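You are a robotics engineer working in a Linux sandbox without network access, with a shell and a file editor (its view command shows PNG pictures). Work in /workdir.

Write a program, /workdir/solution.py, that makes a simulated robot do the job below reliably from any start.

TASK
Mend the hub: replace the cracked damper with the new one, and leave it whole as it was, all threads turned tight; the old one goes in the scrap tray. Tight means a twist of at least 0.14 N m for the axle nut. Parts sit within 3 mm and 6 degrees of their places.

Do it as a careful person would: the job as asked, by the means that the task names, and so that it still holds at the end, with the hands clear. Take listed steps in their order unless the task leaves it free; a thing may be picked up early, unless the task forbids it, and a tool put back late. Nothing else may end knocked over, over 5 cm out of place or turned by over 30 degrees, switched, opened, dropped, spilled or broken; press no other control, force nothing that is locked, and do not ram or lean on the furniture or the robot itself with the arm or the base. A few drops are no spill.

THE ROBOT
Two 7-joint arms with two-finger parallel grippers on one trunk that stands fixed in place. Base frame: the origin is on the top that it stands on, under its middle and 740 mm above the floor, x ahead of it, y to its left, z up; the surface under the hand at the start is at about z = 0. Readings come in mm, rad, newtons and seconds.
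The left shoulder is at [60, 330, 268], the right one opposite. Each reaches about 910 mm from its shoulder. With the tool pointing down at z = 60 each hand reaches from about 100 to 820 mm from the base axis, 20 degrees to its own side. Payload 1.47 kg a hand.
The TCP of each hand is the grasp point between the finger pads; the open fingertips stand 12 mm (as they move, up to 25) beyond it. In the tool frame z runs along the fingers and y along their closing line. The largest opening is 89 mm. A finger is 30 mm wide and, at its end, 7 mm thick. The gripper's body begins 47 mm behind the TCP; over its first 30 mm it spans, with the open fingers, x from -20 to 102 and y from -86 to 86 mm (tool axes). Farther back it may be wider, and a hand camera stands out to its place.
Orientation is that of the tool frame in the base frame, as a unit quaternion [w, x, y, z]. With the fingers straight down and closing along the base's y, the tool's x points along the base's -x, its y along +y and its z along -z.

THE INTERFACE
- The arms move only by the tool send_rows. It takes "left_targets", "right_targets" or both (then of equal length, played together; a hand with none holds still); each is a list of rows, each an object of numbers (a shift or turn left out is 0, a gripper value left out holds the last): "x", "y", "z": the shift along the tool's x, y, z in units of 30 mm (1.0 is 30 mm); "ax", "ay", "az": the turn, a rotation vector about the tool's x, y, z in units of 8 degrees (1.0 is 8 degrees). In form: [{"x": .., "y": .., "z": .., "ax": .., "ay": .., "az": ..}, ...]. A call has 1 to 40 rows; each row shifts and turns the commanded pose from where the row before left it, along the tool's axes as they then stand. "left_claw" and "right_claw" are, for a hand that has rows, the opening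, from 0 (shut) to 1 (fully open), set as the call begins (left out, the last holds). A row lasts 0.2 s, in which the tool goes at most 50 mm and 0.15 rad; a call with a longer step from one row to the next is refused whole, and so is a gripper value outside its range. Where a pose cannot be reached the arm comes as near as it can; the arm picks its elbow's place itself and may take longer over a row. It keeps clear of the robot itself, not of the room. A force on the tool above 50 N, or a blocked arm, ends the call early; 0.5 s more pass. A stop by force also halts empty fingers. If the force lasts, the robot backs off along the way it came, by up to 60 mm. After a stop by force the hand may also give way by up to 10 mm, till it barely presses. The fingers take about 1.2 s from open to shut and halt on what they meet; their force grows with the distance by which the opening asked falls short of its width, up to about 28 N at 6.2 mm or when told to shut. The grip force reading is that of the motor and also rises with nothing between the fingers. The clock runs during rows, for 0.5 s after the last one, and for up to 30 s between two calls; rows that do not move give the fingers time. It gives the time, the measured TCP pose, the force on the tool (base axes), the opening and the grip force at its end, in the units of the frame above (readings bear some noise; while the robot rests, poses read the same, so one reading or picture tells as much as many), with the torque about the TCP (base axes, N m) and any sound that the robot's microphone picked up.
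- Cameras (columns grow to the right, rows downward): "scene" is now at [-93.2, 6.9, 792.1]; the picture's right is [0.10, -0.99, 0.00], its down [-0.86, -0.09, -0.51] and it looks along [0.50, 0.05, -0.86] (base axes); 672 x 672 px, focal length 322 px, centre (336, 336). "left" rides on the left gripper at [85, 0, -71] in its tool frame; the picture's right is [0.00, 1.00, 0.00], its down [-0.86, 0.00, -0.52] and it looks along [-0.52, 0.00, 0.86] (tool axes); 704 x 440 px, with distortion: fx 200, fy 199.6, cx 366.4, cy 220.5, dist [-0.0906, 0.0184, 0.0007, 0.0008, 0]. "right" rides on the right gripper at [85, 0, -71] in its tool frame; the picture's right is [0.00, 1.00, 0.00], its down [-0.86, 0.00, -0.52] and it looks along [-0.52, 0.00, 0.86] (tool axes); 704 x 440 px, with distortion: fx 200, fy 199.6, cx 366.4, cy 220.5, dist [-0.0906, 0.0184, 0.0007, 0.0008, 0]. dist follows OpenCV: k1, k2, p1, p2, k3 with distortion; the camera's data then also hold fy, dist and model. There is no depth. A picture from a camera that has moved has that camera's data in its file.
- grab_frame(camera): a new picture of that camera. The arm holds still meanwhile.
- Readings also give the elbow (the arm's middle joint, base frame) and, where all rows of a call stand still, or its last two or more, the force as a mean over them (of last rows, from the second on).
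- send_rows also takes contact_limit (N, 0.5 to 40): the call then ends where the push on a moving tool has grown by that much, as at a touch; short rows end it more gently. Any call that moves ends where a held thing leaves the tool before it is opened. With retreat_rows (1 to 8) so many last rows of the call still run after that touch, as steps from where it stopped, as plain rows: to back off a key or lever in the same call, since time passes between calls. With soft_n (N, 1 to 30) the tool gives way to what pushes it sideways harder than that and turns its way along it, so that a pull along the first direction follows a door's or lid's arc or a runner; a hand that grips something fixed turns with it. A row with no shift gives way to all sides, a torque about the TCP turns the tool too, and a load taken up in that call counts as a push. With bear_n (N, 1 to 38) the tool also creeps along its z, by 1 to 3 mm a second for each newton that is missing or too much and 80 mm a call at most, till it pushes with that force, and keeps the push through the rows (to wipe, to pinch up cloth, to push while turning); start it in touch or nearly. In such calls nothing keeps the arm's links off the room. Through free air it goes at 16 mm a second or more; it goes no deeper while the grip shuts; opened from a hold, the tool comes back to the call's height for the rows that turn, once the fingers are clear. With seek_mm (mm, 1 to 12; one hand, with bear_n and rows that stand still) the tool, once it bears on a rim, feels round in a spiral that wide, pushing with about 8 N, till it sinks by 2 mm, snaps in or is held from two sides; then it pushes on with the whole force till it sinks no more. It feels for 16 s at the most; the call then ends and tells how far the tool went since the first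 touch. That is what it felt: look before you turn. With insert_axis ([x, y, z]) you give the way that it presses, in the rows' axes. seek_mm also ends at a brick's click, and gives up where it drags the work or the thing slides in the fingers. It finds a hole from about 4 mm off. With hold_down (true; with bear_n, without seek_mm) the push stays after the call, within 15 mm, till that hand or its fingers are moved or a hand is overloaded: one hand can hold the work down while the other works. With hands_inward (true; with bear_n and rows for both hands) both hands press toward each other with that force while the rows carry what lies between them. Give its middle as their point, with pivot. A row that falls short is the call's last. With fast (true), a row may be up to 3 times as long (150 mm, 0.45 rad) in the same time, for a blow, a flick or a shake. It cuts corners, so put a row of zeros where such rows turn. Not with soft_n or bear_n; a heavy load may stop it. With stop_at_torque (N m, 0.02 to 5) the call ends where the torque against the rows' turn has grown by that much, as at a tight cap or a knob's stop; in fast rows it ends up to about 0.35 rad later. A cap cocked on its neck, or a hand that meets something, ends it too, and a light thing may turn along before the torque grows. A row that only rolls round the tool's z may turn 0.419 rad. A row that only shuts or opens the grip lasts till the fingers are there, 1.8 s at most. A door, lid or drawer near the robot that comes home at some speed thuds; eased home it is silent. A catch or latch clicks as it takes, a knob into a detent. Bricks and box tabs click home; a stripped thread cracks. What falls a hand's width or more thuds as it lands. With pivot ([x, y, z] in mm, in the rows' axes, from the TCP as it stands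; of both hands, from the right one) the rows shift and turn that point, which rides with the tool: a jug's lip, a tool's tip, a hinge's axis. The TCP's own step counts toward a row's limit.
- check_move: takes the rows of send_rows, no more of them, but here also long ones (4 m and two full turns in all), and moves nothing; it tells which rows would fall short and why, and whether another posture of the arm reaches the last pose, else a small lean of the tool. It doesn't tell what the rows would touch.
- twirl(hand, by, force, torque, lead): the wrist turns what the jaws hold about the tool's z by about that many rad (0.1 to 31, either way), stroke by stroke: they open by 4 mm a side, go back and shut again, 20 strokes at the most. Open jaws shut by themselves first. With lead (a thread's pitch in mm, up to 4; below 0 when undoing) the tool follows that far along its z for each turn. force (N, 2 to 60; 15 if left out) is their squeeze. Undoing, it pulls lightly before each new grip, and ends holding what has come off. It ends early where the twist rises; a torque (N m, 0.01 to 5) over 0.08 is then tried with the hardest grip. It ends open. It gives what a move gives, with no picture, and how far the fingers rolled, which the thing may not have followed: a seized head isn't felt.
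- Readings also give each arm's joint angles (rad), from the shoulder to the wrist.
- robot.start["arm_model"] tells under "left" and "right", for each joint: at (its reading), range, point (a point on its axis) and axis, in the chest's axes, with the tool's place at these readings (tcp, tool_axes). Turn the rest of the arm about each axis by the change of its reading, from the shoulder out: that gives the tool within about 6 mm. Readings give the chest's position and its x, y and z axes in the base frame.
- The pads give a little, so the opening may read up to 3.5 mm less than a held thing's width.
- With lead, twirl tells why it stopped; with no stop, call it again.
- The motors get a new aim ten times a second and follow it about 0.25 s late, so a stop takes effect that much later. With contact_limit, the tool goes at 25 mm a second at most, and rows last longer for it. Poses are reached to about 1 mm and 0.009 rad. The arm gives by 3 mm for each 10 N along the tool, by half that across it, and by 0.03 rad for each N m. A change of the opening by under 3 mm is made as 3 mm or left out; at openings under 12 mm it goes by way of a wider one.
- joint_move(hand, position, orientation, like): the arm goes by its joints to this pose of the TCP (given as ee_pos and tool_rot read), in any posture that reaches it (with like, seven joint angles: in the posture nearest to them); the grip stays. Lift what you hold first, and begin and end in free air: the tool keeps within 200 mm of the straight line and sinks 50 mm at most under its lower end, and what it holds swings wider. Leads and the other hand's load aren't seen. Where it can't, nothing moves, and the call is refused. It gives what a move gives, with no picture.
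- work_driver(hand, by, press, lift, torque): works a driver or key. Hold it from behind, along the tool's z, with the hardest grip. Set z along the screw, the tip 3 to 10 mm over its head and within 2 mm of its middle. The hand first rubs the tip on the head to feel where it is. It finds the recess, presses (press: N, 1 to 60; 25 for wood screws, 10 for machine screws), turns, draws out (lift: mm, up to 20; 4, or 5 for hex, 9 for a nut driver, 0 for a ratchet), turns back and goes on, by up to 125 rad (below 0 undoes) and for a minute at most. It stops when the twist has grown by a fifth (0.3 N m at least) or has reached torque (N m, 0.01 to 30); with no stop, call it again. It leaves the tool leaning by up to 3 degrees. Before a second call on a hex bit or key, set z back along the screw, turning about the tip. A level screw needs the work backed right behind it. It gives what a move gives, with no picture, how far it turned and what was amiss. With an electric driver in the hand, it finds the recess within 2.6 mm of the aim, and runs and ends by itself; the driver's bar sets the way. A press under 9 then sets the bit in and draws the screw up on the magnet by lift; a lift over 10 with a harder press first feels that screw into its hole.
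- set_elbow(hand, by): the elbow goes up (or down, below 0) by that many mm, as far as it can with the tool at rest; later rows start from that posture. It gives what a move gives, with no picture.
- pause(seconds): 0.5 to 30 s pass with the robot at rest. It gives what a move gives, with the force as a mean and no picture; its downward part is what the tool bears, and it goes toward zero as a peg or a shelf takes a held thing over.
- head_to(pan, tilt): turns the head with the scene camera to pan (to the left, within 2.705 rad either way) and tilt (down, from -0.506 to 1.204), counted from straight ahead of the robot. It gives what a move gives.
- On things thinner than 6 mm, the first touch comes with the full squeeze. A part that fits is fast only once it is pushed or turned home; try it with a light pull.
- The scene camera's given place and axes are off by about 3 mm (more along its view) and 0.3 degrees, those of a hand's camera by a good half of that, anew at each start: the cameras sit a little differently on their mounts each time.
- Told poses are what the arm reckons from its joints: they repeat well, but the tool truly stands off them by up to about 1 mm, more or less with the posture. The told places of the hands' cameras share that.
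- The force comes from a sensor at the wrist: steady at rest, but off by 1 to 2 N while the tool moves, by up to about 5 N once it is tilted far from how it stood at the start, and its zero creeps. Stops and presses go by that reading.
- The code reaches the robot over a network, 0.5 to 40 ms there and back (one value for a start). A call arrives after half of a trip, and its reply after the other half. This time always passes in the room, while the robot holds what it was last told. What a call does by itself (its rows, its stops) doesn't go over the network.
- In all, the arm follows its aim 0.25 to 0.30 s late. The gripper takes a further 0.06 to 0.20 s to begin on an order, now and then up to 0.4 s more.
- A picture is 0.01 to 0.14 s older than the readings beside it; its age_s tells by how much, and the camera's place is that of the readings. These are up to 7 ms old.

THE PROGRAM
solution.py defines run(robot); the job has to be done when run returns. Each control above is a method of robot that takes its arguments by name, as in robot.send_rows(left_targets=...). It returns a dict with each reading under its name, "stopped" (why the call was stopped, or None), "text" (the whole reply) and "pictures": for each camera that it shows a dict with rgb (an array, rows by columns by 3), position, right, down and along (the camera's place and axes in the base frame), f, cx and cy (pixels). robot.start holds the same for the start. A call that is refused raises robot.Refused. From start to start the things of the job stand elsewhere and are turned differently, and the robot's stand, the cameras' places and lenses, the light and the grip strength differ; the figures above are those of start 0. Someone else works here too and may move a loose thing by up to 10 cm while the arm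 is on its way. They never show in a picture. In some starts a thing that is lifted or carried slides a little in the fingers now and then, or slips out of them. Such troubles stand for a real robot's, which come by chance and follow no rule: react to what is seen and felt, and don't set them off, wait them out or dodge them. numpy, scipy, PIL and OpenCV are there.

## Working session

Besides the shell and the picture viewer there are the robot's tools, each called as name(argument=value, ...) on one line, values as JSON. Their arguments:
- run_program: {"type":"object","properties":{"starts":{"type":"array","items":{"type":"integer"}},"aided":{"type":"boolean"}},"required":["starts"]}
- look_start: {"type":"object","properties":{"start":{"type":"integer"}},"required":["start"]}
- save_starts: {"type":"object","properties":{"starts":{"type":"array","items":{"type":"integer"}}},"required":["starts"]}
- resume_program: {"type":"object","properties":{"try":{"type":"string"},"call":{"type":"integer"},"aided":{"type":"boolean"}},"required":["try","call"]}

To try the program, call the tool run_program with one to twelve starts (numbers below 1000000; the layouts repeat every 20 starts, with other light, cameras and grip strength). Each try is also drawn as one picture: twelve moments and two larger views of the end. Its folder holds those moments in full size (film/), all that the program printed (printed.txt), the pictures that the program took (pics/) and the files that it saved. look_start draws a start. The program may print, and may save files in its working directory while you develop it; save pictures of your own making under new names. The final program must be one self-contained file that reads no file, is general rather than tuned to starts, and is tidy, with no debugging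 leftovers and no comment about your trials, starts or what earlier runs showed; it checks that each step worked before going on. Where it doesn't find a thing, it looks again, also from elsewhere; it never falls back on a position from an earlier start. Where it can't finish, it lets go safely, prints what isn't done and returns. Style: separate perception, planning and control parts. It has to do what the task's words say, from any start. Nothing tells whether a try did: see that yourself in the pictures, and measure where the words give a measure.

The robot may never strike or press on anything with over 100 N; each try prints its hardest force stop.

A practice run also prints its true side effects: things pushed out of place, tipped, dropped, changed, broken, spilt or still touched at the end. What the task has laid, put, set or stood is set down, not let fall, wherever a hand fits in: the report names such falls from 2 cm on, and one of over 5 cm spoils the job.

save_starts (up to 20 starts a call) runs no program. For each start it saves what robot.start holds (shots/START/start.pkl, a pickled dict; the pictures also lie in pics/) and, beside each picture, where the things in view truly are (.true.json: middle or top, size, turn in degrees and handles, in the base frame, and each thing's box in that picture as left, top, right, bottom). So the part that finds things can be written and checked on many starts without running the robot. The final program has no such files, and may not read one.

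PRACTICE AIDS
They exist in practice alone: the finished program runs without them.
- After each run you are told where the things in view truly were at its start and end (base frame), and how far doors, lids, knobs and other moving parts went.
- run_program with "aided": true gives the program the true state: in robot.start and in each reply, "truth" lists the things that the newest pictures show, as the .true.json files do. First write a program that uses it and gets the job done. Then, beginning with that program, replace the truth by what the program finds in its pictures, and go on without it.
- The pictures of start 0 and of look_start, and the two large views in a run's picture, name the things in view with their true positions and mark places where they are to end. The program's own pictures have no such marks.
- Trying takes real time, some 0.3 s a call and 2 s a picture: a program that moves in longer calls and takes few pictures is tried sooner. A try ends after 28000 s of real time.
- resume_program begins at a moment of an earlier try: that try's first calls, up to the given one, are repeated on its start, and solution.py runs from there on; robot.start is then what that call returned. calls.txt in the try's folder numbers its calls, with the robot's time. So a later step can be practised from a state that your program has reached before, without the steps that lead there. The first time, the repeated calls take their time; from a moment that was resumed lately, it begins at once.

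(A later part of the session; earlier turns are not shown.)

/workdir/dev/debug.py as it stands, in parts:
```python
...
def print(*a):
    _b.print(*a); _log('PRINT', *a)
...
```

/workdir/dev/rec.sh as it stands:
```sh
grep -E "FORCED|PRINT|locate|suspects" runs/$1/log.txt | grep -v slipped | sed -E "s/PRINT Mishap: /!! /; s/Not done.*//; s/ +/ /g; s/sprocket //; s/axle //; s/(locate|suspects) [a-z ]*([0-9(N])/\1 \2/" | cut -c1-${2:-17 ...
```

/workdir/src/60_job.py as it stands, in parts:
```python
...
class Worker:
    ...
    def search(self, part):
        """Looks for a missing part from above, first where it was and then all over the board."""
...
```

```bash
cd /workdir; sh dev/rec.sh 031_start10 200 | head -60
```

```text
[261] suspects 5 ['(375.4,-88.6,29.6 h11.9 t28.9)'] TRUE 370,-91,12/19 h50 t0 10s
[293] locate nut lead [372. -89. 24.] (369.9,-91.2,11.4 h50.5 t0.0) mid [369.9 -91.2 17.9] up [ 0. -0. 1.] tilt 0 m 0.69 TRUE 370,-91,12/19 h50 t0 6s
[359] FORCED DROP collar (394.0,-40.0,144.1 h-0.1 t0.2)
[365] suspects 7 ['(393.4,-40.9,12.4 h-0.0 t2.7)'] TRUE 393,-41,12/21 h-115 t0 3s
[382] locate collar lead [394. -41. 21.] None TRUE 384,51,12/21 h-112 t0 2s
[403] locate collar lead [302. 92. 23.] None TRUE 384,51,12/21 h-112 t0 1s
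[428] locate collar lead [ 319. -121. 27.] None TRUE 384,51,12/21 h-112 t0 1s
[433] suspects 9 ['(378.1,52.2,16.2 h-4.4 t27.6)'] TRUE 384,51,12/21 h-112 t0 2s
[448] locate collar lead [382. 51. 24.] (384.3,50.4,11.4 h1.5 t0.0) mid [384.3 50.4 20.4] up [ 0. -0. 1.] tilt 0 m 0.72 TRUE 384,51,12/21 h-112 t0 1s
[594] FORCED DROP cracked damper (287.7,-70.0,351.1 h-135.3 t0.3)
[614] suspects 15 ['(347.2,-131.7,45.6 h104.4 t51.6)'] TRUE 345,-143,5/33 h115 t124 41s
[653] !! the right hand did not get to its goal: stopped in row 10 (right hand): the arm was blocked (forearm on something outside); the commanded pose is now the measured one.
[674] suspects 17 ['(347.0,-131.4,45.6 h104.3 t51.0)'] TRUE 345,-143,5/33 h115 t124 42s
[729] locate cracked damper lead [ 346. -141. 38.] (344.4,-132.8,39.0 h104.4 t56.3) mid [ 344.5 -142.7 32.3] up [-0.81 -0.2 -0.55] tilt 124 m 0.65 TRUE 345,-143,5/33 h115 t124 15s
[802] suspects 17 ['(323.6,287.0,30.8 h94.0 t89.9)'] TRUE 321,276,16/33 h155 t90 24s
[840] locate cracked damper lead [324. 275. 31.] (321.0,263.3,32.6 h89.9 t90.0) mid [321. 275.3 32.6] up [-1. 0. 0.] tilt 90 m 0.67 TRUE 321,276,16/33 h155 t90 12s
[871] FORCED DROP new damper (249.6,37.0,198.5 h-132.5 t0.1)
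[876] suspects 7 ['(228.1,93.7,48.0 h-126.5 t5.0)'] TRUE 206,-27,88/100 h135 t0 39s
[922] locate new damper lead [229. 94. 36.] (225.3,94.3,35.9 h-126.1 t0.0) mid [225.3 94.3 23.9] up [-0. 0. -1.] tilt 180 m 0.74 TRUE 225,95,12/24 h-126 t180 20s
[973] suspects 17 ['(379.8,106.1,48.5 h-2.6 t77.9)'] TRUE 351,124,12/29 h174 t90 47s
[1015] locate new damper lead [379. 118. 51.] (350.8,111.7,28.5 h90.6 t90.0) mid [350.7 123.7 28.5] up [-1. 0. 0.] tilt 90 m 0.66 TRUE 351,124,12/29 h174 t90 18s
[1068] suspects 12 ['(405.4,218.5,45.1 h-125.8 t75.6)'] TRUE 362,112,12/24 h146 t0 43s
[1117] locate new damper lead [394. 219. 48.] None TRUE 362,112,12/24 h146 t0 18s
[1151] locate new damper lead [391. 254. 33.] None TRUE 362,112,12/24 h146 t0 18s
[1184] locate new damper lead [362. 112. 25.] (361.7,111.6,12.0 h146.0 t0.0) mid [361.7 111.6 24. ] up [-0. 0. 1.] tilt 0 m 0.72 TRUE 362,112,12/24 h146 t0 17s
[1247] FORCED DROP carrier (240.5,-78.7,200.1 h-0.0 t0.3)
[1253] suspects 2 ['(189.6,-112.1,62.3 h-82.3 t58.4)'] TRUE 253,-90,50/149 h-116 t54 9s
[1276] locate carrier lead [ 191. -135. 77.] None TRUE 253,-90,50/149 h-116 t54 7s
[1305] locate carrier lead [195. 50. 72.] None TRUE 253,-90,50/149 h-116 t54 0s
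[1310] suspects 3 ['(212.7,-214.0,61.5 h-159.4 t69.4)'] TRUE 253,-90,50/149 h-116 t54 5s
[1327] locate carrier lead [ 187. -214. 71.] None TRUE 253,-90,50/149 h-116 t54 3s
[1346] locate carrier lead [ 215. -130. 71.] None TRUE 253,-90,50/149 h-116 t54 2s
[1363] !! the right hand did not get to its goal: stopped in row 22 (right hand): the arm was blocked (forearm on something outside); the commanded pose is now the measured one.
[1367] suspects 2 ['(183.4,-110.8,62.8 h-97.2 t60.3)'] TRUE 253,-90,50/149 h-116 t54 4s
[1384] locate carrier lead [ 184. -135. 76.] None TRUE 253,-90,50/149 h-116 t54 2s
[1406] locate carrier lead [195. 50. 72.] None TRUE 253,-90,50/149 h-116 t54 0s
[1412] suspects 1 ['(213.1,-278.3,62.5 h-157.8 t67.4)'] TRUE 253,-90,50/149 h-116 t54 4s
[1431] suspects 4 ['(213.3,118.9,61.3 h139.9 t69.1)'] TRUE 253,-90,50/149 h-116 t54 4s
[1448] locate carrier lead [188. 119. 71.] None TRUE 253,-90,50/149 h-116 t54 2s
[1465] locate carrier lead [187. 32. 71.] None TRUE 253,-90,50/149 h-116 t54 2s
[1482] locate carrier lead [187. 56. 70.] None TRUE 253,-90,50/149 h-116 t54 4s
[1492] suspects 0 [] TRUE 253,-90,50/149 h-116 t54 9s
[1508] suspects 2 ['(240.3,-50.0,153.2 h-99.5 t56.9)'] TRUE 253,-90,50/149 h-116 t54 8s
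[1534] locate carrier lead [237. -73. 168.] None TRUE 253,-90,50/149 h-116 t54 7s
[1556] locate carrier lead [257. -38. 167.] None TRUE 253,-90,50/149 h-116 t54 5s
[1566] suspects 3 ['(214.9,-92.9,154.3 h-154.5 t51.6)'] TRUE 253,-90,50/149 h-116 t54 9s
[1589] locate carrier lead [193. -92. 171.] None TRUE 253,-90,50/149 h-116 t54 5s
[1618] locate carrier lead [174. -70. 163.] None TRUE 253,-90,50/149 h-116 t54 7s
[1630] suspects 5 ['(222.4,243.8,60.7 h-105.0 t61.9)'] TRUE 253,-90,50/149 h-116 t54 11s
[1654] locate carrier lead [198. 244. 74.] None TRUE 253,-90,50/149 h-116 t54 4s
[1675] locate carrier lead [300. 300. 74.] None TRUE 253,-90,50/149 h-116 t54 5s
[1699] locate carrier lead [198. 267. 74.] None TRUE 253,-90,50/149 h-116 t54 3s
[1708] suspects 0 [] TRUE 253,-90,50/149 h-116 t54 10s
[1726] suspects 0 [] TRUE 253,-90,50/149 h-116 t54 10s
[1726] PRINT Stopped: the carrier is not to be seen. 
```

```bash
cd /workdir; grep -n -i -B3 -A1 "blocked" runs/031_start40/log.txt | cut -c1-420 | head; sed -n 304p runs/031_start10/log.txt | cut -c250-600;  sed -n 574p runs/031_start10/log.txt | cut -c250-600; sed -n 255,299p runs/031_start10/log.txt | grep -E "send|joint|set_e" | cut -c1-190; grep -h "hardest press" runs/0[23]*/log.txt | sed -E 's/.*hardest press/hardest press/' | sort | uniq -c; grep -l "hardest press" runs/0*/log.txt
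```

```text
397-[775]    . send_ r 1  (339.7,78.3,53.8 h27.8 t59.7) F [-0.2, -1.8, -0.4] Tz 0.22 w 83.7 J -1.0 -0.9 2.4 2.6 0.6 -0.7 0.6 ez 424  
398-[775] look 88 right (339.9,78.5,53.8 h27.8 t59.7)
399-[775] find new damper near (368.4,93.2,36.3 h27.7 t0.0) 30 -> (368.2,93.1,36.3 h27.7 t0.0) m 0.72 tint [-0.05 -0.08] TRUE 367,92,12/24 h28 t180
400:[779]    . send_ r 8 {'contact_limit': 6} (358.0,92.0,45.6 h27.6 t59.7) F [-0.2, -1.9, -0.6] Tz 0.22 w 83.7 J -1.1 -0.9 2.4 2.5 0.6 -0.7 0.6 ez 412 STOP stopped in row 8 (right hand): the arm was blocked (forearm on something outside); the com ['the right forearm leant on something, up to 53 N', 'hardest press of base, trunk or arm so far: 53 N']
401-[780]    . send_ r 1  (332.7,75.3,56.7 h27.8 t59.7) F [-0.1, -1.9, -0.2] Tz 0.22 w 83.7 J -1.0 -0.9 2.4 2.6 0.7 -0.7 0.6 ez 426  ['hardest press of base, trunk or arm so far: 53 N']
on something, up to 43 N', 'hardest press of base, trunk or arm so far: 42 N']
the right forearm leant on something, up to 41 N', 'hardest press of base, trunk or arm so far: 42 N']
[536]    . send_ r 10  (309.0,-459.5,330.2 h-0.3 t0.1) F [-0.3, 0.2, 0.1] Tz 0.01 w 88.8 J -2.2 1.2 2.4 2.3 -0.7 1.9 0.4 ez 420  
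[539]    . send_ l 8 {'left_claw': 1.0} (235.3,151.2,225.0 h-59.7 t0.3) F [0.0, 0.3, -0.4] Tz -0.01 w 88.3 J 0.3 -0.9 0.4 2.7 0.3 1.3 -0.6 ez 492  
[552]    . send_ l 4 {'left_claw': 1.0} (271.2,245.2,224.2 h-29.9 t0.2) F [-0.1, -0.1, -0.4] Tz -0.01 w 88.3 J 0.0 -0.9 0.3 2.7 0.2 1.3 -0.4 ez 482  
[571]    . send_ l 6  (309.8,459.7,329.0 h0.1 t0.2) F [-0.3, 0.0, -0.3] Tz -0.02 w 88.3 J -0.3 -0.7 -0.1 2.3 -0.1 1.5 -0.4 ez 528  
[573]    . set_e r 0 {'by': 200} (309.1,-459.6,330.2 h-0.3 t0.2) F [-0.3, 0.3, -0.2] Tz 0.01 w 88.8 J -3.1 0.7 2.8 2.3 -0.3 1.5 -0.2 ez 516 STOP out of reach ['right : row 1']
[574]    . send_ r 2  (308.1,-460.1,379.4 h-0.3 t0.3) F [-0.2, 0.1, 0.1] Tz 0.0 w 88.8 J -2.9 0.7 2.7 2.2 -0.3 1.7 -0.1 ez 515  
[577]    . send_ r 10  (437.5,-49.2,398.8 h-0.3 t0.3) F [-0.1, 0.3, 0.0] Tz 0.0 w 88.8 J -2.0 -0.0 2.6 1.5 0.0 1.6 0.6 ez 561  
[581]    . joint r 0 {'position': [440.0, -50.19999999999999, 397.9], 'orientation': [0, 1, 0, 0], 'like': [np.float64(0.63), 0, 0, 1.5, 0, 1.6, 0]} (440.2,-49.9,398.5 h-0.3 t0.3) F [-0.2, 0
[584]    . send_ r 11 {'right_claw': 0.9101123595505618} (196.9,-96.2,165.4 h45.0 t0.6) F [-0.4, 0.6, -0.2] Tz 0.0 w 80.7 J -1.6 0.7 2.6 2.8 -0.4 1.1 0.6 ez 518  
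[585]    . send_ r 1  (195.6,-95.4,158.9 h45.0 t0.5) F [-0.2, 0.3, 0.1] Tz 0.0 w 80.7 J -1.6 0.7 2.7 2.8 -0.4 1.0 0.6 ez 521  
[587]    . send_ r 8 {'contact_limit': 6} (196.2,-95.5,121.6 h45.0 t0.1) F [-0.4, 0.5, 0.0] Tz 0.0 w 80.7 J -1.6 0.6 2.6 2.9 -0.4 0.9 0.6 ez 532  
[589]    . send_ r 1 {'right_claw': 0.0} (195.8,-94.5,123.1 h45.3 t0.3) F [-3.3, 1.5, 3.0] Tz 0.0 w 69.9 J -1.6 0.6 2.6 2.9 -0.4 0.9 0.6 ez 531  
[591]    . send_ r 5  (196.3,-95.4,159.3 h45.2 t0.2) F [-0.3, 0.2, -0.2] Tz -0.01 w 69.9 J -1.6 0.7 2.6 2.8 -0.4 1.0 0.6 ez 519  
[592]    . set_e r 0 {'by': 200} (196.4,-95.4,159.0 h45.2 t0.3) F [-0.2, 0.2, 0.0] Tz 0.0 w 69.9 J -1.7 0.7 2.7 2.8 -0.3 1.0 0.5 ez 525 STOP out of reach ['right : row 1']
[593]    . send_ r 5  (195.6,-95.2,379.7 h45.2 t0.1) F [-0.3, 0.1, -0.5] Tz 0.0 w 69.9 J -1.5 0.7 2.8 2.2 -0.2 1.7 0.6 ez 518  
[594]    . send_ r 2  (277.1,-79.7,386.1 h45.2 t0.0) F [-0.4, 0.3, -0.1] Tz 0.0 w 69.9 J -1.5 0.6 2.6 2.0 -0.3 1.6 0.4 ez 538  
[595]    . send_ r 2 {'right_claw': 0.9101123595505618} (357.9,-64.9,392.1 h45.0 t0.1) F [-0.5, 0.5, -0.1] Tz 0.01 w 80.5 J -1.5 0.4 2.4 1.8 -0.2 1.6 0.2 ez 556  ['heard: thud']
[596]    . send_ r 1  (358.1,-64.9,392.2 h45.0 t0.1) F [-0.4, 0.2, 0.1] Tz 0.01 w 80.5 J -1.5 0.4 2.4 1.8 -0.2 1.6 0.2 ez 555  
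[597]    . send_ r 2  (439.8,-48.9,398.5 h45.0 t0.0) F [-0.1, 0.5, 0.1] Tz 0.01 w 80.5 J -1.4 -0.0 2.0 1.5 0.0 1.6 -0.2 ez 560  
[601]    . joint r 0 {'position': [440.0, -50.19999999999999, 397.9], 'orientation': [0, 1, 0, 0], 'like': [np.float64(0.63), 0, 0, 1.5, 0, 1.6, 0]} (440.0,-50.6,398.1 h0.2 t0.1) F [-0.4, 0.
[603]    . send_ r 8 {'right_claw': 1.0} (190.9,-128.2,224.5 h59.8 t0.3) F [-0.4, 0.1, -0.2] Tz 0.0 w 88.3 J -1.6 0.9 2.7 2.7 -0.3 1.3 0.3 ez 480  
[604]    . set_e r 0 {'by': 200} (191.2,-127.9,224.7 h59.7 t0.1) F [-0.4, 0.3, 0.0] Tz 0.0 w 88.3 J -1.9 0.9 2.9 2.7 -0.2 1.3 0.1 ez 497 STOP out of reach ['right : row 1']
[606]    . send_ r 4  (191.8,-127.9,380.2 h59.7 t0.2) F [-0.4, 0.2, 0.1] Tz 0.01 w 88.3 J -1.6 0.8 2.8 2.2 -0.2 1.7 0.3 ez 502  
[608]    . send_ r 6  (439.3,-50.5,397.5 h59.7 t0.1) F [-0.5, 0.6, 0.0] Tz 0.0 w 88.3 J -1.5 -0.0 2.1 1.5 0.0 1.6 -0.4 ez 561  
[612]    . joint r 0 {'position': [440.0, -50.19999999999999, 397.9], 'orientation': [0, 1, 0, 0], 'like': [np.float64(0.63), 0, 0, 1.5, 0, 1.6, 0]} (439.7,-49.8,398.4 h0.1 t0.2) F [-0.3, 0.
[614]    . send_ r 4 {'right_claw': 1.0} (393.8,-40.1,224.9 h30.1 t0.2) F [-0.5, -0.2, 0.1] Tz 0.01 w 88.3 J -1.7 0.1 2.4 2.1 -0.1 1.1 0.3 ez 564  
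    214 hardest press of base, trunk or arm so far: 42 N']
      2 hardest press of base, trunk or arm so far: 53 N', 'fingers rolled: 13.998', 'strokes: 6']
      1 hardest press of base, trunk or arm so far: 53 N', 'fingers rolled: 9.896', 'strokes: 6', 'stopped: the twist at the wrist rose to the torque asked for']
    118 hardest press of base, trunk or arm so far: 53 N']
runs/013_start10/log.txt
runs/031_start10/log.txt
runs/031_start40/log.txt
```

View /workdir/runs/031_start10/film.png

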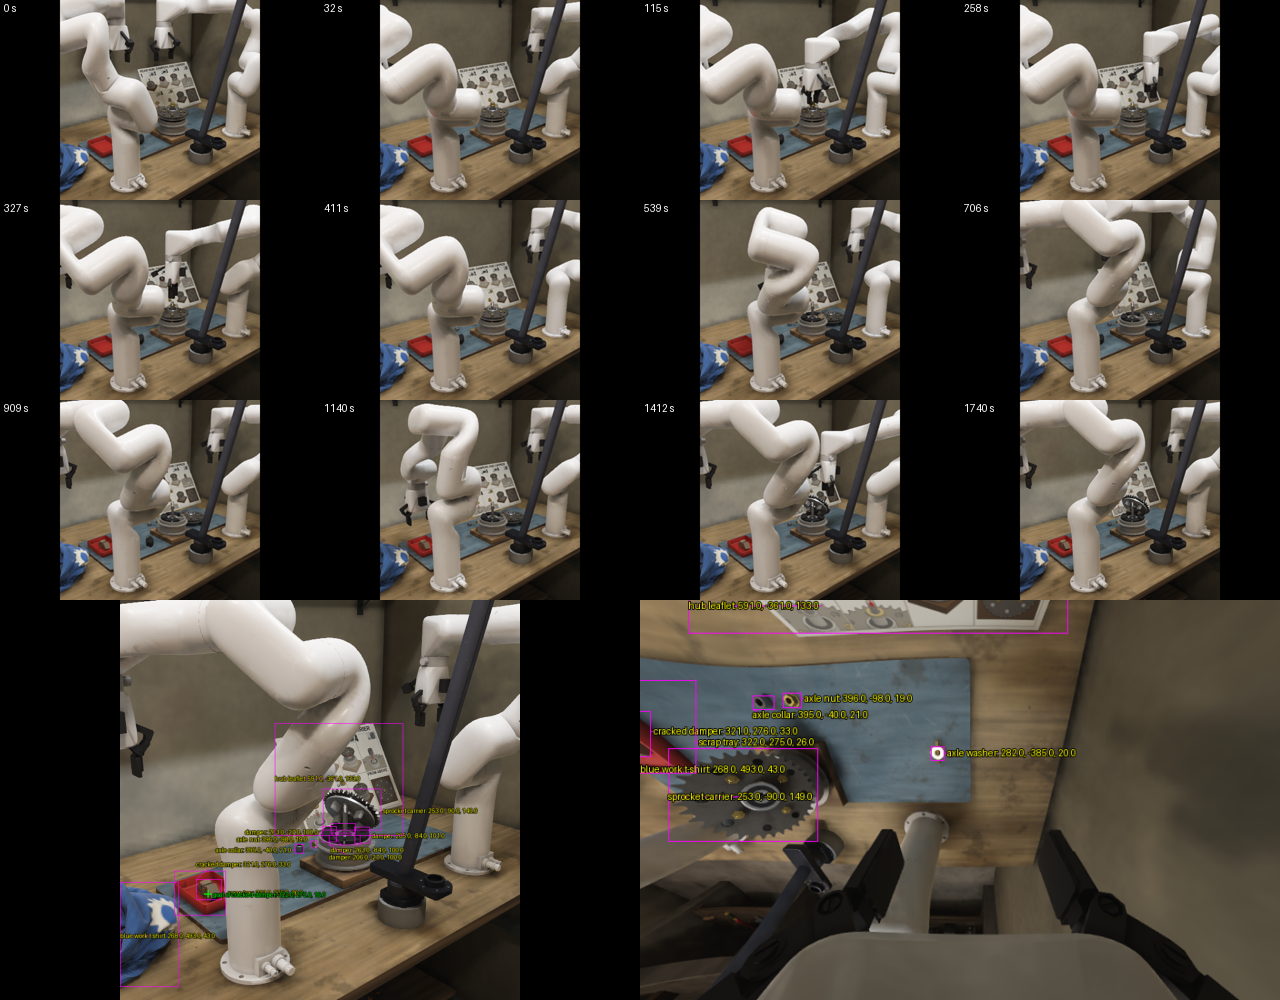

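```bash
cd /workdir; cat > dev/t37.py <<'EOF'
import glob,re,sys
for f in sorted(glob.glob('runs/%s/log.txt'%sys.argv[1])):
    L=[l for l in open(f).read().split('\n') if '   . ' in l]; out=[]
    prev={}
    for l in L:
        m=re.search(r'\. (\S+) (\w) .* J (.*?) ez (\d+)',l)
        if m[1]=='joint': out.append(f"   {l[:6]} {m[2]} {prev.get(m[2])} -> {m[3]}")
        prev[m[2]]=m[3]
    print(f[5:16],len(out)); print('\n'.join(out[:int(sys.argv[2])])) if out else None
EOF
python3 dev/t37.py '0[23][1-9]_*' 4 | grep -v " 0$" | tail -70; sed -n 225,256p runs/031_start10/log.txt | grep -E "send|joint|set_e|====" | cut -c1-190
```

```text
[490]    . send_ r 1 {'right_claw': 0.0} (233.8,-55.5,155.6 h0.0 t0.3) F [0.2, -0.2, 0.2] Tz 0.01 w 47.2 J -1.6 0.5 2.6 2.6 -0.3 0.9 1.2 ez 550  
[493]    . send_ r 13  (233.9,-55.3,259.9 h0.0 t0.3) F [0.0, 0.1, -6.7] Tz 0.01 w 47.2 J -1.6 0.6 2.7 2.4 -0.3 1.3 1.2 ez 539  
[494]    . set_e r 0 {'by': 200} (234.1,-55.4,259.5 h0.0 t0.3) F [-0.1, 0.1, -6.6] Tz 0.01 w 47.2 J -1.8 0.5 2.8 2.4 -0.2 1.2 1.2 ez 545 STOP out of reach ['right : row 1']
[495]    . send_ r 3  (233.0,-55.7,380.0 h0.0 t0.3) F [0.0, 0.2, -6.6] Tz -0.01 w 47.2 J -1.5 0.6 2.7 2.1 -0.2 1.6 1.2 ez 542  
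[497]    . send_ r 5  (439.0,-50.6,399.3 h-0.3 t0.3) F [-0.3, 0.2, -7.0] Tz 0.0 w 47.2 J -1.5 -0.0 2.2 1.5 0.0 1.6 0.6 ez 561  
[500]    . joint r 0 {'position': [440.0, -50.19999999999999, 397.9], 'orientation': [0, 1, 0, 0], 'like': [np.float64(0.63), 0, 0, 1.5, 0, 1.6, 0]} (440.2,-50.2,397.9 h0.3 t0.2) F [-0.4, 0.
[505]    . send_ r 18  (285.5,-241.4,96.3 h0.0 t0.2) F [-0.3, 0.2, -6.8] Tz 0.01 w 47.2 J -1.9 0.9 2.2 2.9 -0.9 1.1 1.0 ez 467  
[506]    . send_ r 1  (286.1,-242.6,85.6 h0.0 t0.2) F [-0.4, 0.2, -6.8] Tz 0.01 w 47.2 J -1.9 0.9 2.1 2.9 -0.9 1.0 1.0 ez 473  
[508]    . send_ r 7 {'contact_limit': 10.8} (287.0,-242.3,75.9 h0.0 t0.2) F [-0.2, 0.3, -6.2] Tz 0.01 w 47.2 J -1.9 0.9 2.1 2.9 -0.9 1.0 1.0 ez 480 STOP stopped in row 7 (right hand): the f
[510]    . send_ r 1 {'right_claw': 0.7191011235955056} (287.1,-242.4,75.9 h0.0 t0.2) F [-0.2, 0.3, 0.2] Tz 0.01 w 64.0 J -1.9 0.9 2.1 2.9 -0.9 1.0 1.0 ez 480  
[511]    . send_ r 3  (287.7,-242.4,121.1 h0.0 t0.2) F [-0.1, 0.3, 0.1] Tz 0.0 w 64.0 J -1.9 1.0 2.2 2.9 -0.8 1.2 1.0 ez 455  
[511] ===== find the cracked damper
[513]    . set_e r 0 {'by': 200} (287.5,-242.1,120.8 h0.0 t0.4) F [-0.3, 0.2, 0.0] Tz 0.01 w 64.0 J -2.5 0.7 2.8 2.9 -0.3 0.9 0.6 ez 522 STOP out of reach ['right : row 1']
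[515]    . send_ r 6  (287.4,-242.2,380.3 h0.0 t0.1) F [-0.3, 0.0, 0.1] Tz -0.01 w 64.0 J -2.2 0.8 2.8 2.2 -0.2 1.7 0.7 ez 504  
[518]    . send_ r 6  (438.4,-50.2,397.8 h0.0 t0.2) F [-0.3, 0.4, 0.1] Tz 0.0 w 64.0 J -1.9 -0.0 2.5 1.5 0.0 1.6 0.6 ez 561  
[522]    . joint r 0 {'position': [440.0, -50.19999999999999, 397.9], 'orientation': [0, 1, 0, 0], 'like': [np.float64(0.63), 0, 0, 1.5, 0, 1.6, 0]} (439.8,-50.6,398.1 h0.0 t0.4) F [-0.4, 0.
[524]    . send_ r 8 {'right_claw': 1.0} (191.3,-128.6,225.9 h59.8 t0.2) F [-0.3, 0.1, 0.1] Tz 0.01 w 88.8 J -1.6 0.9 2.7 2.7 -0.3 1.3 0.3 ez 484  
[524] ===== put the cracked damper in the tray
[526]    . set_e r 0 {'by': 200} (191.1,-128.3,225.8 h59.9 t0.3) F [-0.3, 0.1, 0.2] Tz 0.0 w 88.8 J -2.0 0.9 3.0 2.7 -0.1 1.3 0.1 ez 500 STOP out of reach ['right : row 1']
[527]    . send_ r 4  (191.7,-127.9,380.1 h59.7 t0.1) F [-0.1, 0.0, 0.2] Tz 0.01 w 88.8 J -1.6 0.8 2.9 2.2 -0.2 1.7 0.3 ez 503  
[529]    . send_ r 6  (440.6,-49.5,398.3 h59.8 t0.4) F [0.0, 0.3, 0.0] Tz 0.0 w 88.8 J -1.5 -0.0 2.1 1.5 0.0 1.6 -0.4 ez 560  
[532]    . joint r 0 {'position': [440.0, -50.19999999999999, 397.9], 'orientation': [0, 1, 0, 0], 'like': [np.float64(0.63), 0, 0, 1.5, 0, 1.6, 0]} (439.9,-49.5,397.9 h0.2 t0.2) F [-0.5, 0.
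[536]    . send_ r 10  (309.0,-459.5,330.2 h-0.3 t0.1) F [-0.3, 0.2, 0.1] Tz 0.01 w 88.8 J -2.2 1.2 2.4 2.3 -0.7 1.9 0.4 ez 420  
[539]    . send_ l 8 {'left_claw': 1.0} (235.3,151.2,225.0 h-59.7 t0.3) F [0.0, 0.3, -0.4] Tz -0.01 w 88.3 J 0.3 -0.9 0.4 2.7 0.3 1.3 -0.6 ez 492  Traceback (most recent call last):
  File "/workdir/dev/t37.py", line 7, in <module>
    if m[1]=='joint': out.append(f"   {l[:6]} {m[2]} {prev.get(m[2])} -> {m[3]}")
       ~^^^
TypeError: 'NoneType' object is not subscriptable
```

```bash
cd /workdir; sed -i "s/        if m\[1\]=='joint'/        if not m: continue\n        if m[1]=='joint'/" dev/t37.py; python3 dev/t37.py '0[23]*' 3 | grep -v " 0$" | tail -60; grep -E "\. +(send|joint|set_e|twirl)|====" runs/031_start10/log.txt | awk -F'[][]' '$2>225 && $2<492' | grep -E " r |===" | sed -E 's/\{.*\}//; s/F \[[^]]*\] Tz \S+//' | cut -c1-150 | head -70
```

```text
026_start50 2
   [398]  l -2.3 0.7 2.8 2.2 -0.2 1.7 2.1 -> -0.0 -0.7 0.0 2.1 0.0 1.7 -0.0
   [707]  l -1.7 -0.9 2.3 0.4 0.7 1.9 1.1 -> -0.0 -0.7 0.0 2.1 0.0 1.7 -0.0
026_start57 1
   [501]  r -1.1 -0.4 1.6 1.5 0.4 1.6 -0.6 -> -0.0 -0.7 0.0 2.1 0.0 1.7 -0.0
031_start10 15
   [482]  r -2.0 -0.0 2.6 1.5 -0.0 1.6 0.6 -> -2.0 -0.0 2.6 1.5 0.0 1.6 0.6
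   [500]  r -1.5 -0.0 2.2 1.5 0.0 1.6 0.6 -> -1.5 -0.0 2.2 1.5 0.0 1.6 0.6
   [522]  r -1.9 -0.0 2.5 1.5 0.0 1.6 0.6 -> -1.9 -0.0 2.5 1.5 0.0 1.6 0.6
031_start14 1
   [380]  r 2.5 -0.9 -0.9 2.0 -1.4 1.9 -1.4 -> 1.0 0.0 -0.4 1.5 0.0 1.6 0.6
031_start15 1
   [463]  r 1.9 0.7 -1.9 1.5 0.6 1.8 -0.4 -> 1.1 0.0 -0.5 1.5 0.0 1.6 0.6
031_start24 2
   [320]  r 0.8 -0.3 -0.4 2.1 0.7 1.1 -1.4 -> 0.8 0.0 -0.2 1.5 0.0 1.6 0.6
   [403]  l 1.0 -0.6 -0.3 2.4 -0.5 0.6 0.5 -> 0.1 0.0 0.6 1.5 -0.0 1.6 0.6
031_start40 2
   [786]  r 0.0 -0.7 0.7 2.6 0.8 0.2 -0.4 -> 0.8 0.0 -0.1 1.5 0.0 1.6 0.6
   [1054] r 1.8 0.8 -1.9 1.5 0.8 1.9 0.1 -> 1.0 0.0 -0.4 1.5 0.0 1.6 0.6
031_start41 3
   [618]  r -0.7 -0.5 1.0 1.8 0.3 1.3 0.4 -> 0.7 0.0 -0.1 1.5 0.0 1.6 0.6
   [986]  r 1.1 -0.6 -0.4 2.4 -0.6 0.6 0.6 -> 0.9 0.0 -0.3 1.5 0.0 1.6 0.6
   [1127] r 1.8 0.8 -1.9 1.5 0.8 1.9 -0.5 -> 1.0 0.0 -0.4 1.5 0.0 1.6 0.6
[229]    . twirl r 0  (234.0,-55.2,203.4 h-129.8 t0.5)  w 29.2 J 1.9 -0.7 -0.8 2.5 -0.5 1.2 -2.6 ez 518  ['fingers rolled: -12.008', 'strokes: 5']
[230]    . send_ r 1  (234.0,-55.2,203.3 h-129.8 t0.5)  w 36.5 J 1.9 -0.7 -0.8 2.5 -0.5 1.2 -2.6 ez 518  
[234]    . send_ r 16  (233.8,-54.7,203.5 h110.2 t0.2)  w 36.5 J 1.4 -0.5 -0.4 2.6 -0.2 1.1 -0.7 ez 547  
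[243]    . twirl r 0  (234.0,-55.2,209.0 h-89.6 t0.2)  w 19.2 J 2.3 -1.0 -1.0 2.5 -0.8 1.4 -3.0 ez 451 STOP it has come off its thread and is still he
[244]    . send_ r 4  (233.3,-55.2,237.4 h-89.6 t0.2)  w 19.2 J 2.3 -1.1 -0.9 2.4 -0.8 1.6 -3.0 ez 435  
[246]    . set_e r 0  (233.5,-55.3,237.0 h-89.6 t0.3)  w 19.2 J 2.2 -0.9 -0.9 2.4 -0.7 1.5 -3.1 ez 466 STOP out of reach ['right : row 1']
[254]    . send_ r 40  (376.1,-92.7,229.7 h-22.5 t0.2)  w 0.0 J 1.1 -0.3 -0.5 2.3 -0.1 1.1 1.1 ez 563 STOP stopped in row 40 (right hand): the held th
[255]    . send_ r 1  (376.1,-92.7,229.7 h-22.6 t0.2)  w 35.9 J 1.1 -0.3 -0.5 2.3 -0.1 1.1 1.1 ez 563  
[258]    . send_ r 12  (190.9,-128.1,225.0 h59.7 t0.1)  w 88.3 J 1.4 -0.9 -0.3 2.7 -0.3 1.3 0.2 ez 488  
[258] ===== take off the axle nut
[259]    . set_e r 0  (191.2,-128.0,224.9 h59.9 t0.2)  w 88.3 J 1.3 -0.9 -0.3 2.7 -0.2 1.3 0.2 ez 494 STOP out of reach ['right : row 1']
[261]    . send_ r 6  (402.1,-77.2,225.0 h30.1 t0.1)  w 88.3 J 1.2 -0.2 -0.6 2.2 -0.1 1.1 0.2 ez 564  
[275]    . send_ r 10  (310.8,-459.3,329.0 h0.1 t0.3)  w 88.3 J 0.7 -1.0 -0.7 2.3 -0.5 1.7 0.2 ez 464  
[305]    . set_e r 0  (311.0,-459.0,328.7 h0.1 t0.3)  w 88.3 J -0.4 -0.7 -0.1 2.3 -0.0 1.5 -0.4 ez 530 STOP out of reach ['right : row 1']
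[308]    . send_ r 10  (369.6,-92.8,84.5 h-9.6 t0.3)  w 35.9 J -0.3 -0.0 0.9 2.5 0.0 0.6 0.8 ez 561  
[309]    . send_ r 1  (369.7,-92.4,76.8 h-11.4 t0.1)  w 35.9 J -0.3 0.0 0.9 2.5 -0.0 0.6 0.9 ez 560  
[312]    . send_ r 8  (369.4,-91.8,40.1 h-11.4 t0.1)  w 35.9 J -0.3 0.2 0.9 2.5 -0.3 0.5 1.1 ez 550  
[313]    . send_ r 1  (369.4,-91.7,40.2 h-11.4 t0.2)  w 19.2 J -0.3 0.2 0.9 2.5 -0.3 0.5 1.1 ez 550  
[314]    . send_ r 3  (368.9,-92.2,55.9 h-11.4 t0.1)  w 19.2 J -0.3 0.1 0.9 2.5 -0.2 0.5 1.0 ez 556  
[319]    . send_ r 18  (393.1,-98.5,61.6 h59.8 t0.2)  w 19.2 J -0.2 0.1 0.8 2.5 -0.2 0.6 -0.3 ez 554  
[320]    . send_ r 1  (394.6,-99.3,52.7 h62.9 t0.1)  w 19.2 J -0.2 0.2 0.7 2.5 -0.2 0.6 -0.3 ez 551  
[322]    . send_ r 7  (395.2,-99.1,39.7 h62.9 t0.1)  w 19.2 J -0.2 0.2 0.8 2.5 -0.3 0.5 -0.3 ez 545 STOP stopped in row 7 (right hand): the force on t
[323]    . send_ r 1  (395.2,-99.1,39.6 h62.9 t0.1)  w 36.5 J -0.2 0.2 0.8 2.5 -0.3 0.5 -0.3 ez 545  
[324]    . send_ r 3  (394.8,-98.9,84.9 h62.9 t0.0)  w 36.5 J -0.3 0.1 0.9 2.5 -0.1 0.6 -0.4 ez 559  
[324] ===== take off the washer
[327]    . send_ r 11  (233.0,-55.9,231.1 h30.3 t0.3)  w 40.5 J -0.0 -0.8 0.8 2.5 0.6 1.3 -0.0 ez 498  
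[328]    . send_ r 1  (232.8,-54.9,223.2 h30.4 t0.2)  w 40.5 J -0.0 -0.8 0.8 2.5 0.6 1.3 -0.0 ez 500  
[331]    . send_ r 8  (233.4,-54.8,186.1 h30.3 t0.2)  w 40.5 J -0.0 -0.8 0.9 2.6 0.6 1.2 -0.1 ez 504  
[332]    . send_ r 1  (233.4,-54.8,186.1 h30.3 t0.2)  w 27.5 J -0.0 -0.8 0.9 2.6 0.6 1.2 -0.1 ez 504  
[334]    . send_ r 4  (233.8,-55.1,217.4 h30.3 t0.1)  w 27.5 J -0.0 -0.8 0.9 2.5 0.6 1.3 -0.1 ez 500  
[338]    . send_ r 20  (281.5,-386.5,81.2 h0.5 t0.1)  w 27.5 J -0.4 -0.6 0.2 3.1 0.2 0.7 -0.4 ez 534  
[340]    . send_ r 1  (280.7,-385.1,71.2 h0.5 t0.2)  w 27.5 J -0.4 -0.6 0.2 3.1 0.2 0.7 -0.4 ez 539  
[343]    . send_ r 14  (282.0,-385.0,40.2 h0.5 t0.2)  w 27.5 J -0.4 -0.4 0.2 3.1 0.2 0.5 -0.4 ez 556 STOP stopped in row 13 (right hand): the force on
[344]    . send_ r 1  (282.0,-385.0,40.2 h0.5 t0.2)  w 40.5 J -0.4 -0.4 0.2 3.1 0.2 0.5 -0.4 ez 556  
[345]    . send_ r 3  (280.9,-384.8,85.7 h0.1 t0.3)  w 40.5 J -0.4 -0.7 0.2 3.0 0.2 0.8 -0.4 ez 531  
[345] ===== take off the collar
[349]    . send_ r 15  (234.0,-54.4,221.8 h59.9 t0.1)  w 37.3 J 0.2 -0.7 0.7 2.5 0.5 1.2 -0.5 ez 522  
[350]    . send_ r 1  (234.2,-55.1,213.3 h59.9 t0.1)  w 37.3 J 0.2 -0.7 0.7 2.5 0.5 1.2 -0.5 ez 522  
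[353]    . send_ r 8  (234.4,-55.1,176.2 h59.9 t0.1)  w 37.3 J 0.2 -0.6 0.8 2.6 0.5 1.1 -0.5 ez 529  
[354]    . send_ r 1  (234.4,-55.1,176.1 h59.9 t0.3)  w 21.3 J 0.2 -0.6 0.8 2.6 0.5 1.1 -0.5 ez 529  
[356]    . send_ r 7  (234.1,-55.3,225.7 h59.9 t0.1)  w 21.3 J 0.2 -0.7 0.7 2.5 0.4 1.2 -0.4 ez 523  
[359]    . send_ r 11  (393.7,-39.5,173.2 h59.9 t0.1)  w 21.3 J -0.1 -0.0 0.8 2.2 0.0 0.9 -0.4 ez 562  
[360]    . send_ r 2  (393.4,-38.8,118.1 h59.9 t0.3)  w 38.1 J -0.1 0.1 0.8 2.3 -0.1 0.8 -0.3 ez 556  ['heard: thud']
[363]    . send_ r 10  (191.5,-128.7,224.1 h59.8 t0.2)  w 88.3 J 0.3 -1.0 0.6 2.7 0.5 1.4 -0.6 ez 458  
[363] ===== take off the collar
[365]    . send_ r 6  (419.0,-23.2,225.0 h30.0 t0.3)  w 88.3 J -0.4 0.0 1.1 2.0 -0.0 1.1 0.2 ez 560  
[369]    . send_ r 6  (393.9,-41.0,76.1 h29.9 t0.2)  w 88.3 J -0.3 0.3 1.0 2.3 -0.4 0.7 0.5 ez 541  
[374]    . send_ r 22  (393.7,-41.4,76.2 h149.9 t0.1)  w 88.3 J -0.5 0.4 1.2 2.3 -0.6 0.8 -1.5 ez 525  
[382]    . send_ r 36  (393.4,-40.5,76.1 h-90.0 t0.2)  w 88.3 J -0.1 0.2 0.9 2.3 -0.3 0.7 2.5 ez 545  
[390]    . send_ r 27  (302.1,92.6,80.0 h60.0 t0.1)  w 88.3 J 0.1 0.5 1.0 2.1 -0.6 0.8 0.4 ez 513  
[395]    . send_ r 20  (302.4,92.2,79.6 h-60.2 t0.1)  w 88.3 J 0.4 0.3 0.7 2.1 -0.3 0.7 2.3 ez 529  
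[403]    . send_ r 37  (302.2,92.5,79.3 h179.5 t0.1)  w 88.3 J -0.1 0.8 1.3 2.1 -0.9 1.0 -1.4 ez 460  
[411]    . send_ r 28  (308.8,-459.1,329.5 h-0.1 t0.5)  w 88.3 J -2.3 1.1 2.5 2.3 -0.6 1.8 0.3 ez 436  
[467] ===== take off the sprocket carrier
[473]    . set_e r 0  (308.9,-459.2,329.5 h-0.1 t0.5)  w 88.3 J -3.0 0.8 2.8 2.3 -0.3 1.5 -0.2 ez 513 STOP out of reach ['right : row 1']
[475]    . send_ r 2  (308.6,-460.3,380.0 h-0.1 t0.5)  w 88.3 J -2.8 0.8 2.7 2.2 -0.3 1.7 -0.1 ez 509  
[478]    . send_ r 10  (439.9,-49.5,398.4 h-0.2 t0.5)  w 88.3 J -2.0 -0.0 2.6 1.5 -0.0 1.6 0.6 ez 561  
[482]    . joint r 0  (440.2,-50.6,398.2 h-0.1 t0.3)  w 88.3 J -2.0 -0.0 2.6 1.5 0.0 1.6 0.6 ez 561  
[484]    . send_ r 10  (234.4,-55.5,199.9 h0.0 t0.4)  w 63.7 J -1.6 0.5 2.6 2.6 -0.3 1.1 1.2 ez 544  
[485]    . send_ r 1  (233.1,-55.0,192.6 h-0.1 t0.3)  w 63.7 J -1.6 0.5 2.6 2.6 -0.3 1.1 1.2 ez 545  
[488]    . send_ r 8  (233.7,-55.4,155.5 h-0.1 t0.3)  w 63.7 J -1.6 0.5 2.6 2.6 -0.3 0.9 1.2 ez 550  
[490]    . send_ r 1  (233.8,-55.5,155.6 h0.0 t0.3)  w 47.2 J -1.6 0.5 2.6 2.6 -0.3 0.9 1.2 ez 550  
```

```bash
cd /workdir; for f in runs/0[12]*/log.txt runs/03[01]*/log.txt; do if grep -q "carrier slipped" $f; then echo "== $f"; grep -E -B2 -A25 "carrier slipped" $f | grep -E "left the tool|FORCED|suspects sprocket|locate sprocket|find sprocket" | head -3 | sed -E 's/F \[.*STOP//; s/ +/ /g' | cut -c1-170; fi; done; grep -c "" /dev/null; grep -h "slipped" runs/0[12]*/printed.txt | sort | uniq -c; ls -d runs/0[12]* | wc -l
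```

```text
== runs/013_start10/log.txt
[314] . send_ r 2 (233.3,-55.5,279.4 h90.0 t0.2) stopped in row 2 (right hand): the held thing left the tool; the commanded pose is now the 
== runs/019_start12/log.txt
[320] FORCED DROP sprocket carrier (232.9,-104.7,114.2 h0.1 t0.2)
[334] find sprocket carrier near (233.3,-105.5,92.0 h-0.0 t0.0) 10 -> (234.2,-104.9,92.4 h0.2 t0.0) m 0.76 tint [-0.01 -0.01] TRUE 234,-105,92/119 h-90 t0
[334] suspects sprocket carrier 1 ['(234.2,-104.9,92.4 h0.2 t0.0)'] TRUE 234,-105,92/119 h-90 t0 16s
== runs/019_start14/log.txt
[446] FORCED DROP sprocket carrier (290.4,-178.9,198.3 h-0.1 t0.1)
[453] suspects sprocket carrier 0 [] TRUE 352,-364,12/40 h125 t180 12s
[474] suspects sprocket carrier 0 [] TRUE 352,-364,12/40 h125 t180 11s
== runs/019_start16/log.txt
[608] FORCED DROP sprocket carrier (305.2,-275.9,198.5 h0.2 t0.0)
[616] suspects sprocket carrier 0 [] TRUE 327,-447,12/40 h100 t180 10s
[629] suspects sprocket carrier 0 [] TRUE 327,-447,12/40 h100 t180 7s
== runs/019_start17/log.txt
[686] FORCED DROP sprocket carrier (318.1,-271.7,198.1 h0.2 t0.2)
[694] find sprocket carrier near (332.7,-317.8,12.0 h0.0 t0.0) 220 -> (335.6,-321.2,12.3 h0.5 t0.0) m 0.83 tint [-0.02 -0.02] TRUE 336,-320,12/40 h-90 t0
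[694] suspects sprocket carrier 1 ['(335.6,-321.2,12.3 h0.5 t0.0)'] TRUE 336,-320,12/40 h-90 t0 12s
== runs/019_start20/log.txt
[310] FORCED DROP sprocket carrier (284.1,-105.8,171.8 h0.0 t0.0)
[316] find sprocket carrier near (284.3,-105.5,92.0 h0.1 t0.0) 10 -> (284.2,-105.5,92.1 h0.0 t0.0) m 0.74 tint [-0.03 -0.03] TRUE 284,-105,92/119 h-90 t0
[316] suspects sprocket carrier 1 ['(284.2,-105.5,92.1 h0.0 t0.0)'] TRUE 284,-105,92/119 h-90 t0 14s
== runs/019_start22/log.txt
[365] FORCED DROP sprocket carrier (306.7,-275.0,198.2 h-0.0 t0.1)
[373] suspects sprocket carrier 0 [] TRUE 326,-450,12/40 h100 t180 10s
[386] suspects sprocket carrier 0 [] TRUE 326,-450,12/40 h100 t180 12s
== runs/021_start36/log.txt
[504] . send_ r 15 (318.8,-323.1,263.9 h-0.1 t0.5) stopped in row 11 (right hand): the held thing left the tool; the commanded pose is now th ['heard: thud']
[512] suspects sprocket carrier 2 ['(334.8,-362.1,13.1 h0.2 t0.5)'] TRUE 334,-362,12/40 h-90 t0 6s
[529] locate sprocket carrier (334.6,-362.6,12.6 h0.2 t0.0) mid [ 334.6 -362.6 40.1] up [0. 0. 1.] tilt 0 m 0.75 TRUE 334,-362,12/40 h-90 t0 4s
== runs/023_start24/log.txt
[444] FORCED DROP sprocket carrier (234.4,-204.7,147.8 h0.0 t0.0)
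[460] suspects sprocket carrier 1 ['(234.5,-204.9,92.1 h0.1 t0.1)'] TRUE 234,-205,92/119 h-90 t0 6s
[479] locate sprocket carrier (234.5,-204.9,92.2 h0.1 t0.0) mid [ 234.5 -204.9 119.7] up [-0. 0. 1.] tilt 0 m 0.72 TRUE 234,-205,92/119 h-90 t0 4s
== runs/023_start42/log.txt
[359] FORCED DROP sprocket carrier (282.7,-205.1,131.7 h0.0 t0.0)
[366] suspects sprocket carrier 3 ['(283.6,-204.8,92.5 h-0.1 t0.4)'] TRUE 284,-205,92/119 h-90 t0 7s
[386] locate sprocket carrier (283.3,-204.9,92.1 h-0.1 t0.0) mid [ 283.3 -204.9 119.6] up [-0. 0. 1.] tilt 0 m 0.71 TRUE 284,-205,92/119 h-90 t0 5s
== runs/023_start43/log.txt
[402] FORCED DROP sprocket carrier (288.8,-394.0,198.8 h0.2 t0.2)
[415] suspects sprocket carrier 3 ['(288.3,-394.9,13.0 h-0.2 t0.3)'] TRUE 288,-395,12/40 h-90 t0 5s
[432] locate sprocket carrier (288.1,-394.6,12.0 h-0.1 t0.0) mid [ 288.1 -394.6 39.5] up [ 0. -0. 1.] tilt 0 m 0.75 TRUE 288,-395,12/40 h-90 t0 4s
== runs/023_start44/log.txt
[448] FORCED DROP sprocket carrier (233.9,-205.7,159.9 h0.2 t0.3)
[463] suspects sprocket carrier 2 ['(235.0,-205.3,91.8 h0.3 t0.1)'] TRUE 234,-205,92/119 h-90 t0 5s
[482] locate sprocket carrier (234.6,-205.3,92.0 h0.2 t0.0) mid [ 234.6 -205.3 119.5] up [-0. -0. 1.] tilt 0 m 0.68 TRUE 234,-205,92/119 h-90 t0 4s
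== runs/023_start45/log.txt
[408] FORCED DROP sprocket carrier (296.5,-202.5,199.3 h0.1 t0.0)
[416] suspects sprocket carrier 1 ['(286.2,-317.9,61.6 h-148.7 t53.7)'] TRUE 361,-368,12/40 h114 t180 7s
[437] locate sprocket carrier None TRUE 361,-368,12/40 h114 t180 3s
== runs/026_start47/log.txt
[373] . send_ r 13 (235.0,-153.7,230.3 h0.1 t0.2) stopped in row 10 (right hand): the held thing left the tool; the commanded pose is now th 
[386] suspects sprocket carrier 3 ['(219.8,-46.3,59.5 h-104.9 t63.7)'] 8s
[407] locate sprocket carrier lead [195. -46. 72.] None 5s
== runs/026_start57/log.txt
[630] . send_ r 15 (340.4,-343.7,214.3 h-0.2 t0.4) stopped in row 5 (right hand): the held thing left the tool; the commanded pose is now the 
[638] suspects sprocket carrier 3 ['(339.8,-343.8,12.3 h-0.2 t0.4)'] 8s
[658] locate sprocket carrier lead [ 340. -344. 40.] (339.5,-343.8,12.3 h-0.2 t0.0) mid [ 339.5 -343.8 39.8] up [0. 0. 1.] tilt 0 m 0.76 7s
== runs/031_start10/log.txt
[1247] FORCED DROP sprocket carrier (240.5,-78.7,200.1 h-0.0 t0.3)
[1253] suspects sprocket carrier 2 ['(189.6,-112.1,62.3 h-82.3 t58.4)'] TRUE 253,-90,50/149 h-116 t54 9s
[1276] locate sprocket carrier lead [ 191. -135. 77.] None TRUE 253,-90,50/149 h-116 t54 7s
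== runs/031_start15/log.txt
[597] FORCED DROP sprocket carrier (282.9,-156.2,136.2 h0.0 t0.1)
[604] suspects sprocket carrier 2 ['(283.2,-155.8,91.9 h0.3 t0.0)'] TRUE 284,-155,92/119 h-90 t0 9s
[626] locate sprocket carrier lead [ 283. -156. 119.] (283.4,-155.5,91.9 h0.2 t0.0) mid [ 283.4 -155.5 119.4] up [-0. -0. 1.] tilt 0 m 0.70 TRUE 284,-155,92/119 h-90 t0 8
== runs/031_start24/log.txt
[503] FORCED DROP sprocket carrier (248.2,-252.4,199.4 h0.1 t0.0)
[516] suspects sprocket carrier 1 ['(241.7,-384.5,61.7 h-76.8 t51.5)'] TRUE 261,-304,-4/81 h-88 t68 5s
[534] locate sprocket carrier lead [ 220. -385. 79.] None TRUE 261,-304,-4/81 h-88 t68 3s
== runs/031_start39/log.txt
[1191] FORCED DROP sprocket carrier (285.1,-107.2,198.9 h0.0 t0.1)
[1198] suspects sprocket carrier 3 ['(278.8,-3.0,58.8 h-116.6 t57.4)'] TRUE 284,-105,92/119 h-90 t0 6s
[1216] locate sprocket carrier lead [256. -3. 74.] None TRUE 284,-105,92/119 h-90 t0 3s
== runs/031_start41/log.txt
[369] FORCED DROP sprocket carrier (282.7,-368.4,199.2 h0.2 t0.1)
[381] suspects sprocket carrier 4 ['(281.3,-373.9,13.5 h1.9 t0.1)'] TRUE 281,-374,12/40 h-88 t0 5s
[399] locate sprocket carrier lead [ 281. -374. 41.] (281.2,-373.2,12.1 h2.0 t0.0) mid [ 281.2 -373.2 39.6] up [-0. 0. 1.] tilt 0 m 0.76 TRUE 281,-374,12/40 h-88 t0 4s
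0
     17 Mishap: the axle nut slipped out of the fingers.
      7 Mishap: the collar slipped out of the fingers.
      7 Mishap: the cracked damper slipped out of the fingers.
     11 Mishap: the new damper slipped out of the fingers.
     15 Mishap: the sprocket carrier slipped out of the fingers.
     14 Mishap: the washer slipped out of the fingers.
      1 Stopped: the sprocket carrier slipped out of the fingers. Not done: take off the sprocket carrier; put the cracked damper in the tray; fit the new damper; refit the sprocket carrier; refit the collar; refit the washer; refit the nut; tighten the nut.
      1 Trying again: the axle nut slipped out of the fingers.
      2 Trying again: the cracked damper slipped out of the fingers.
80
```

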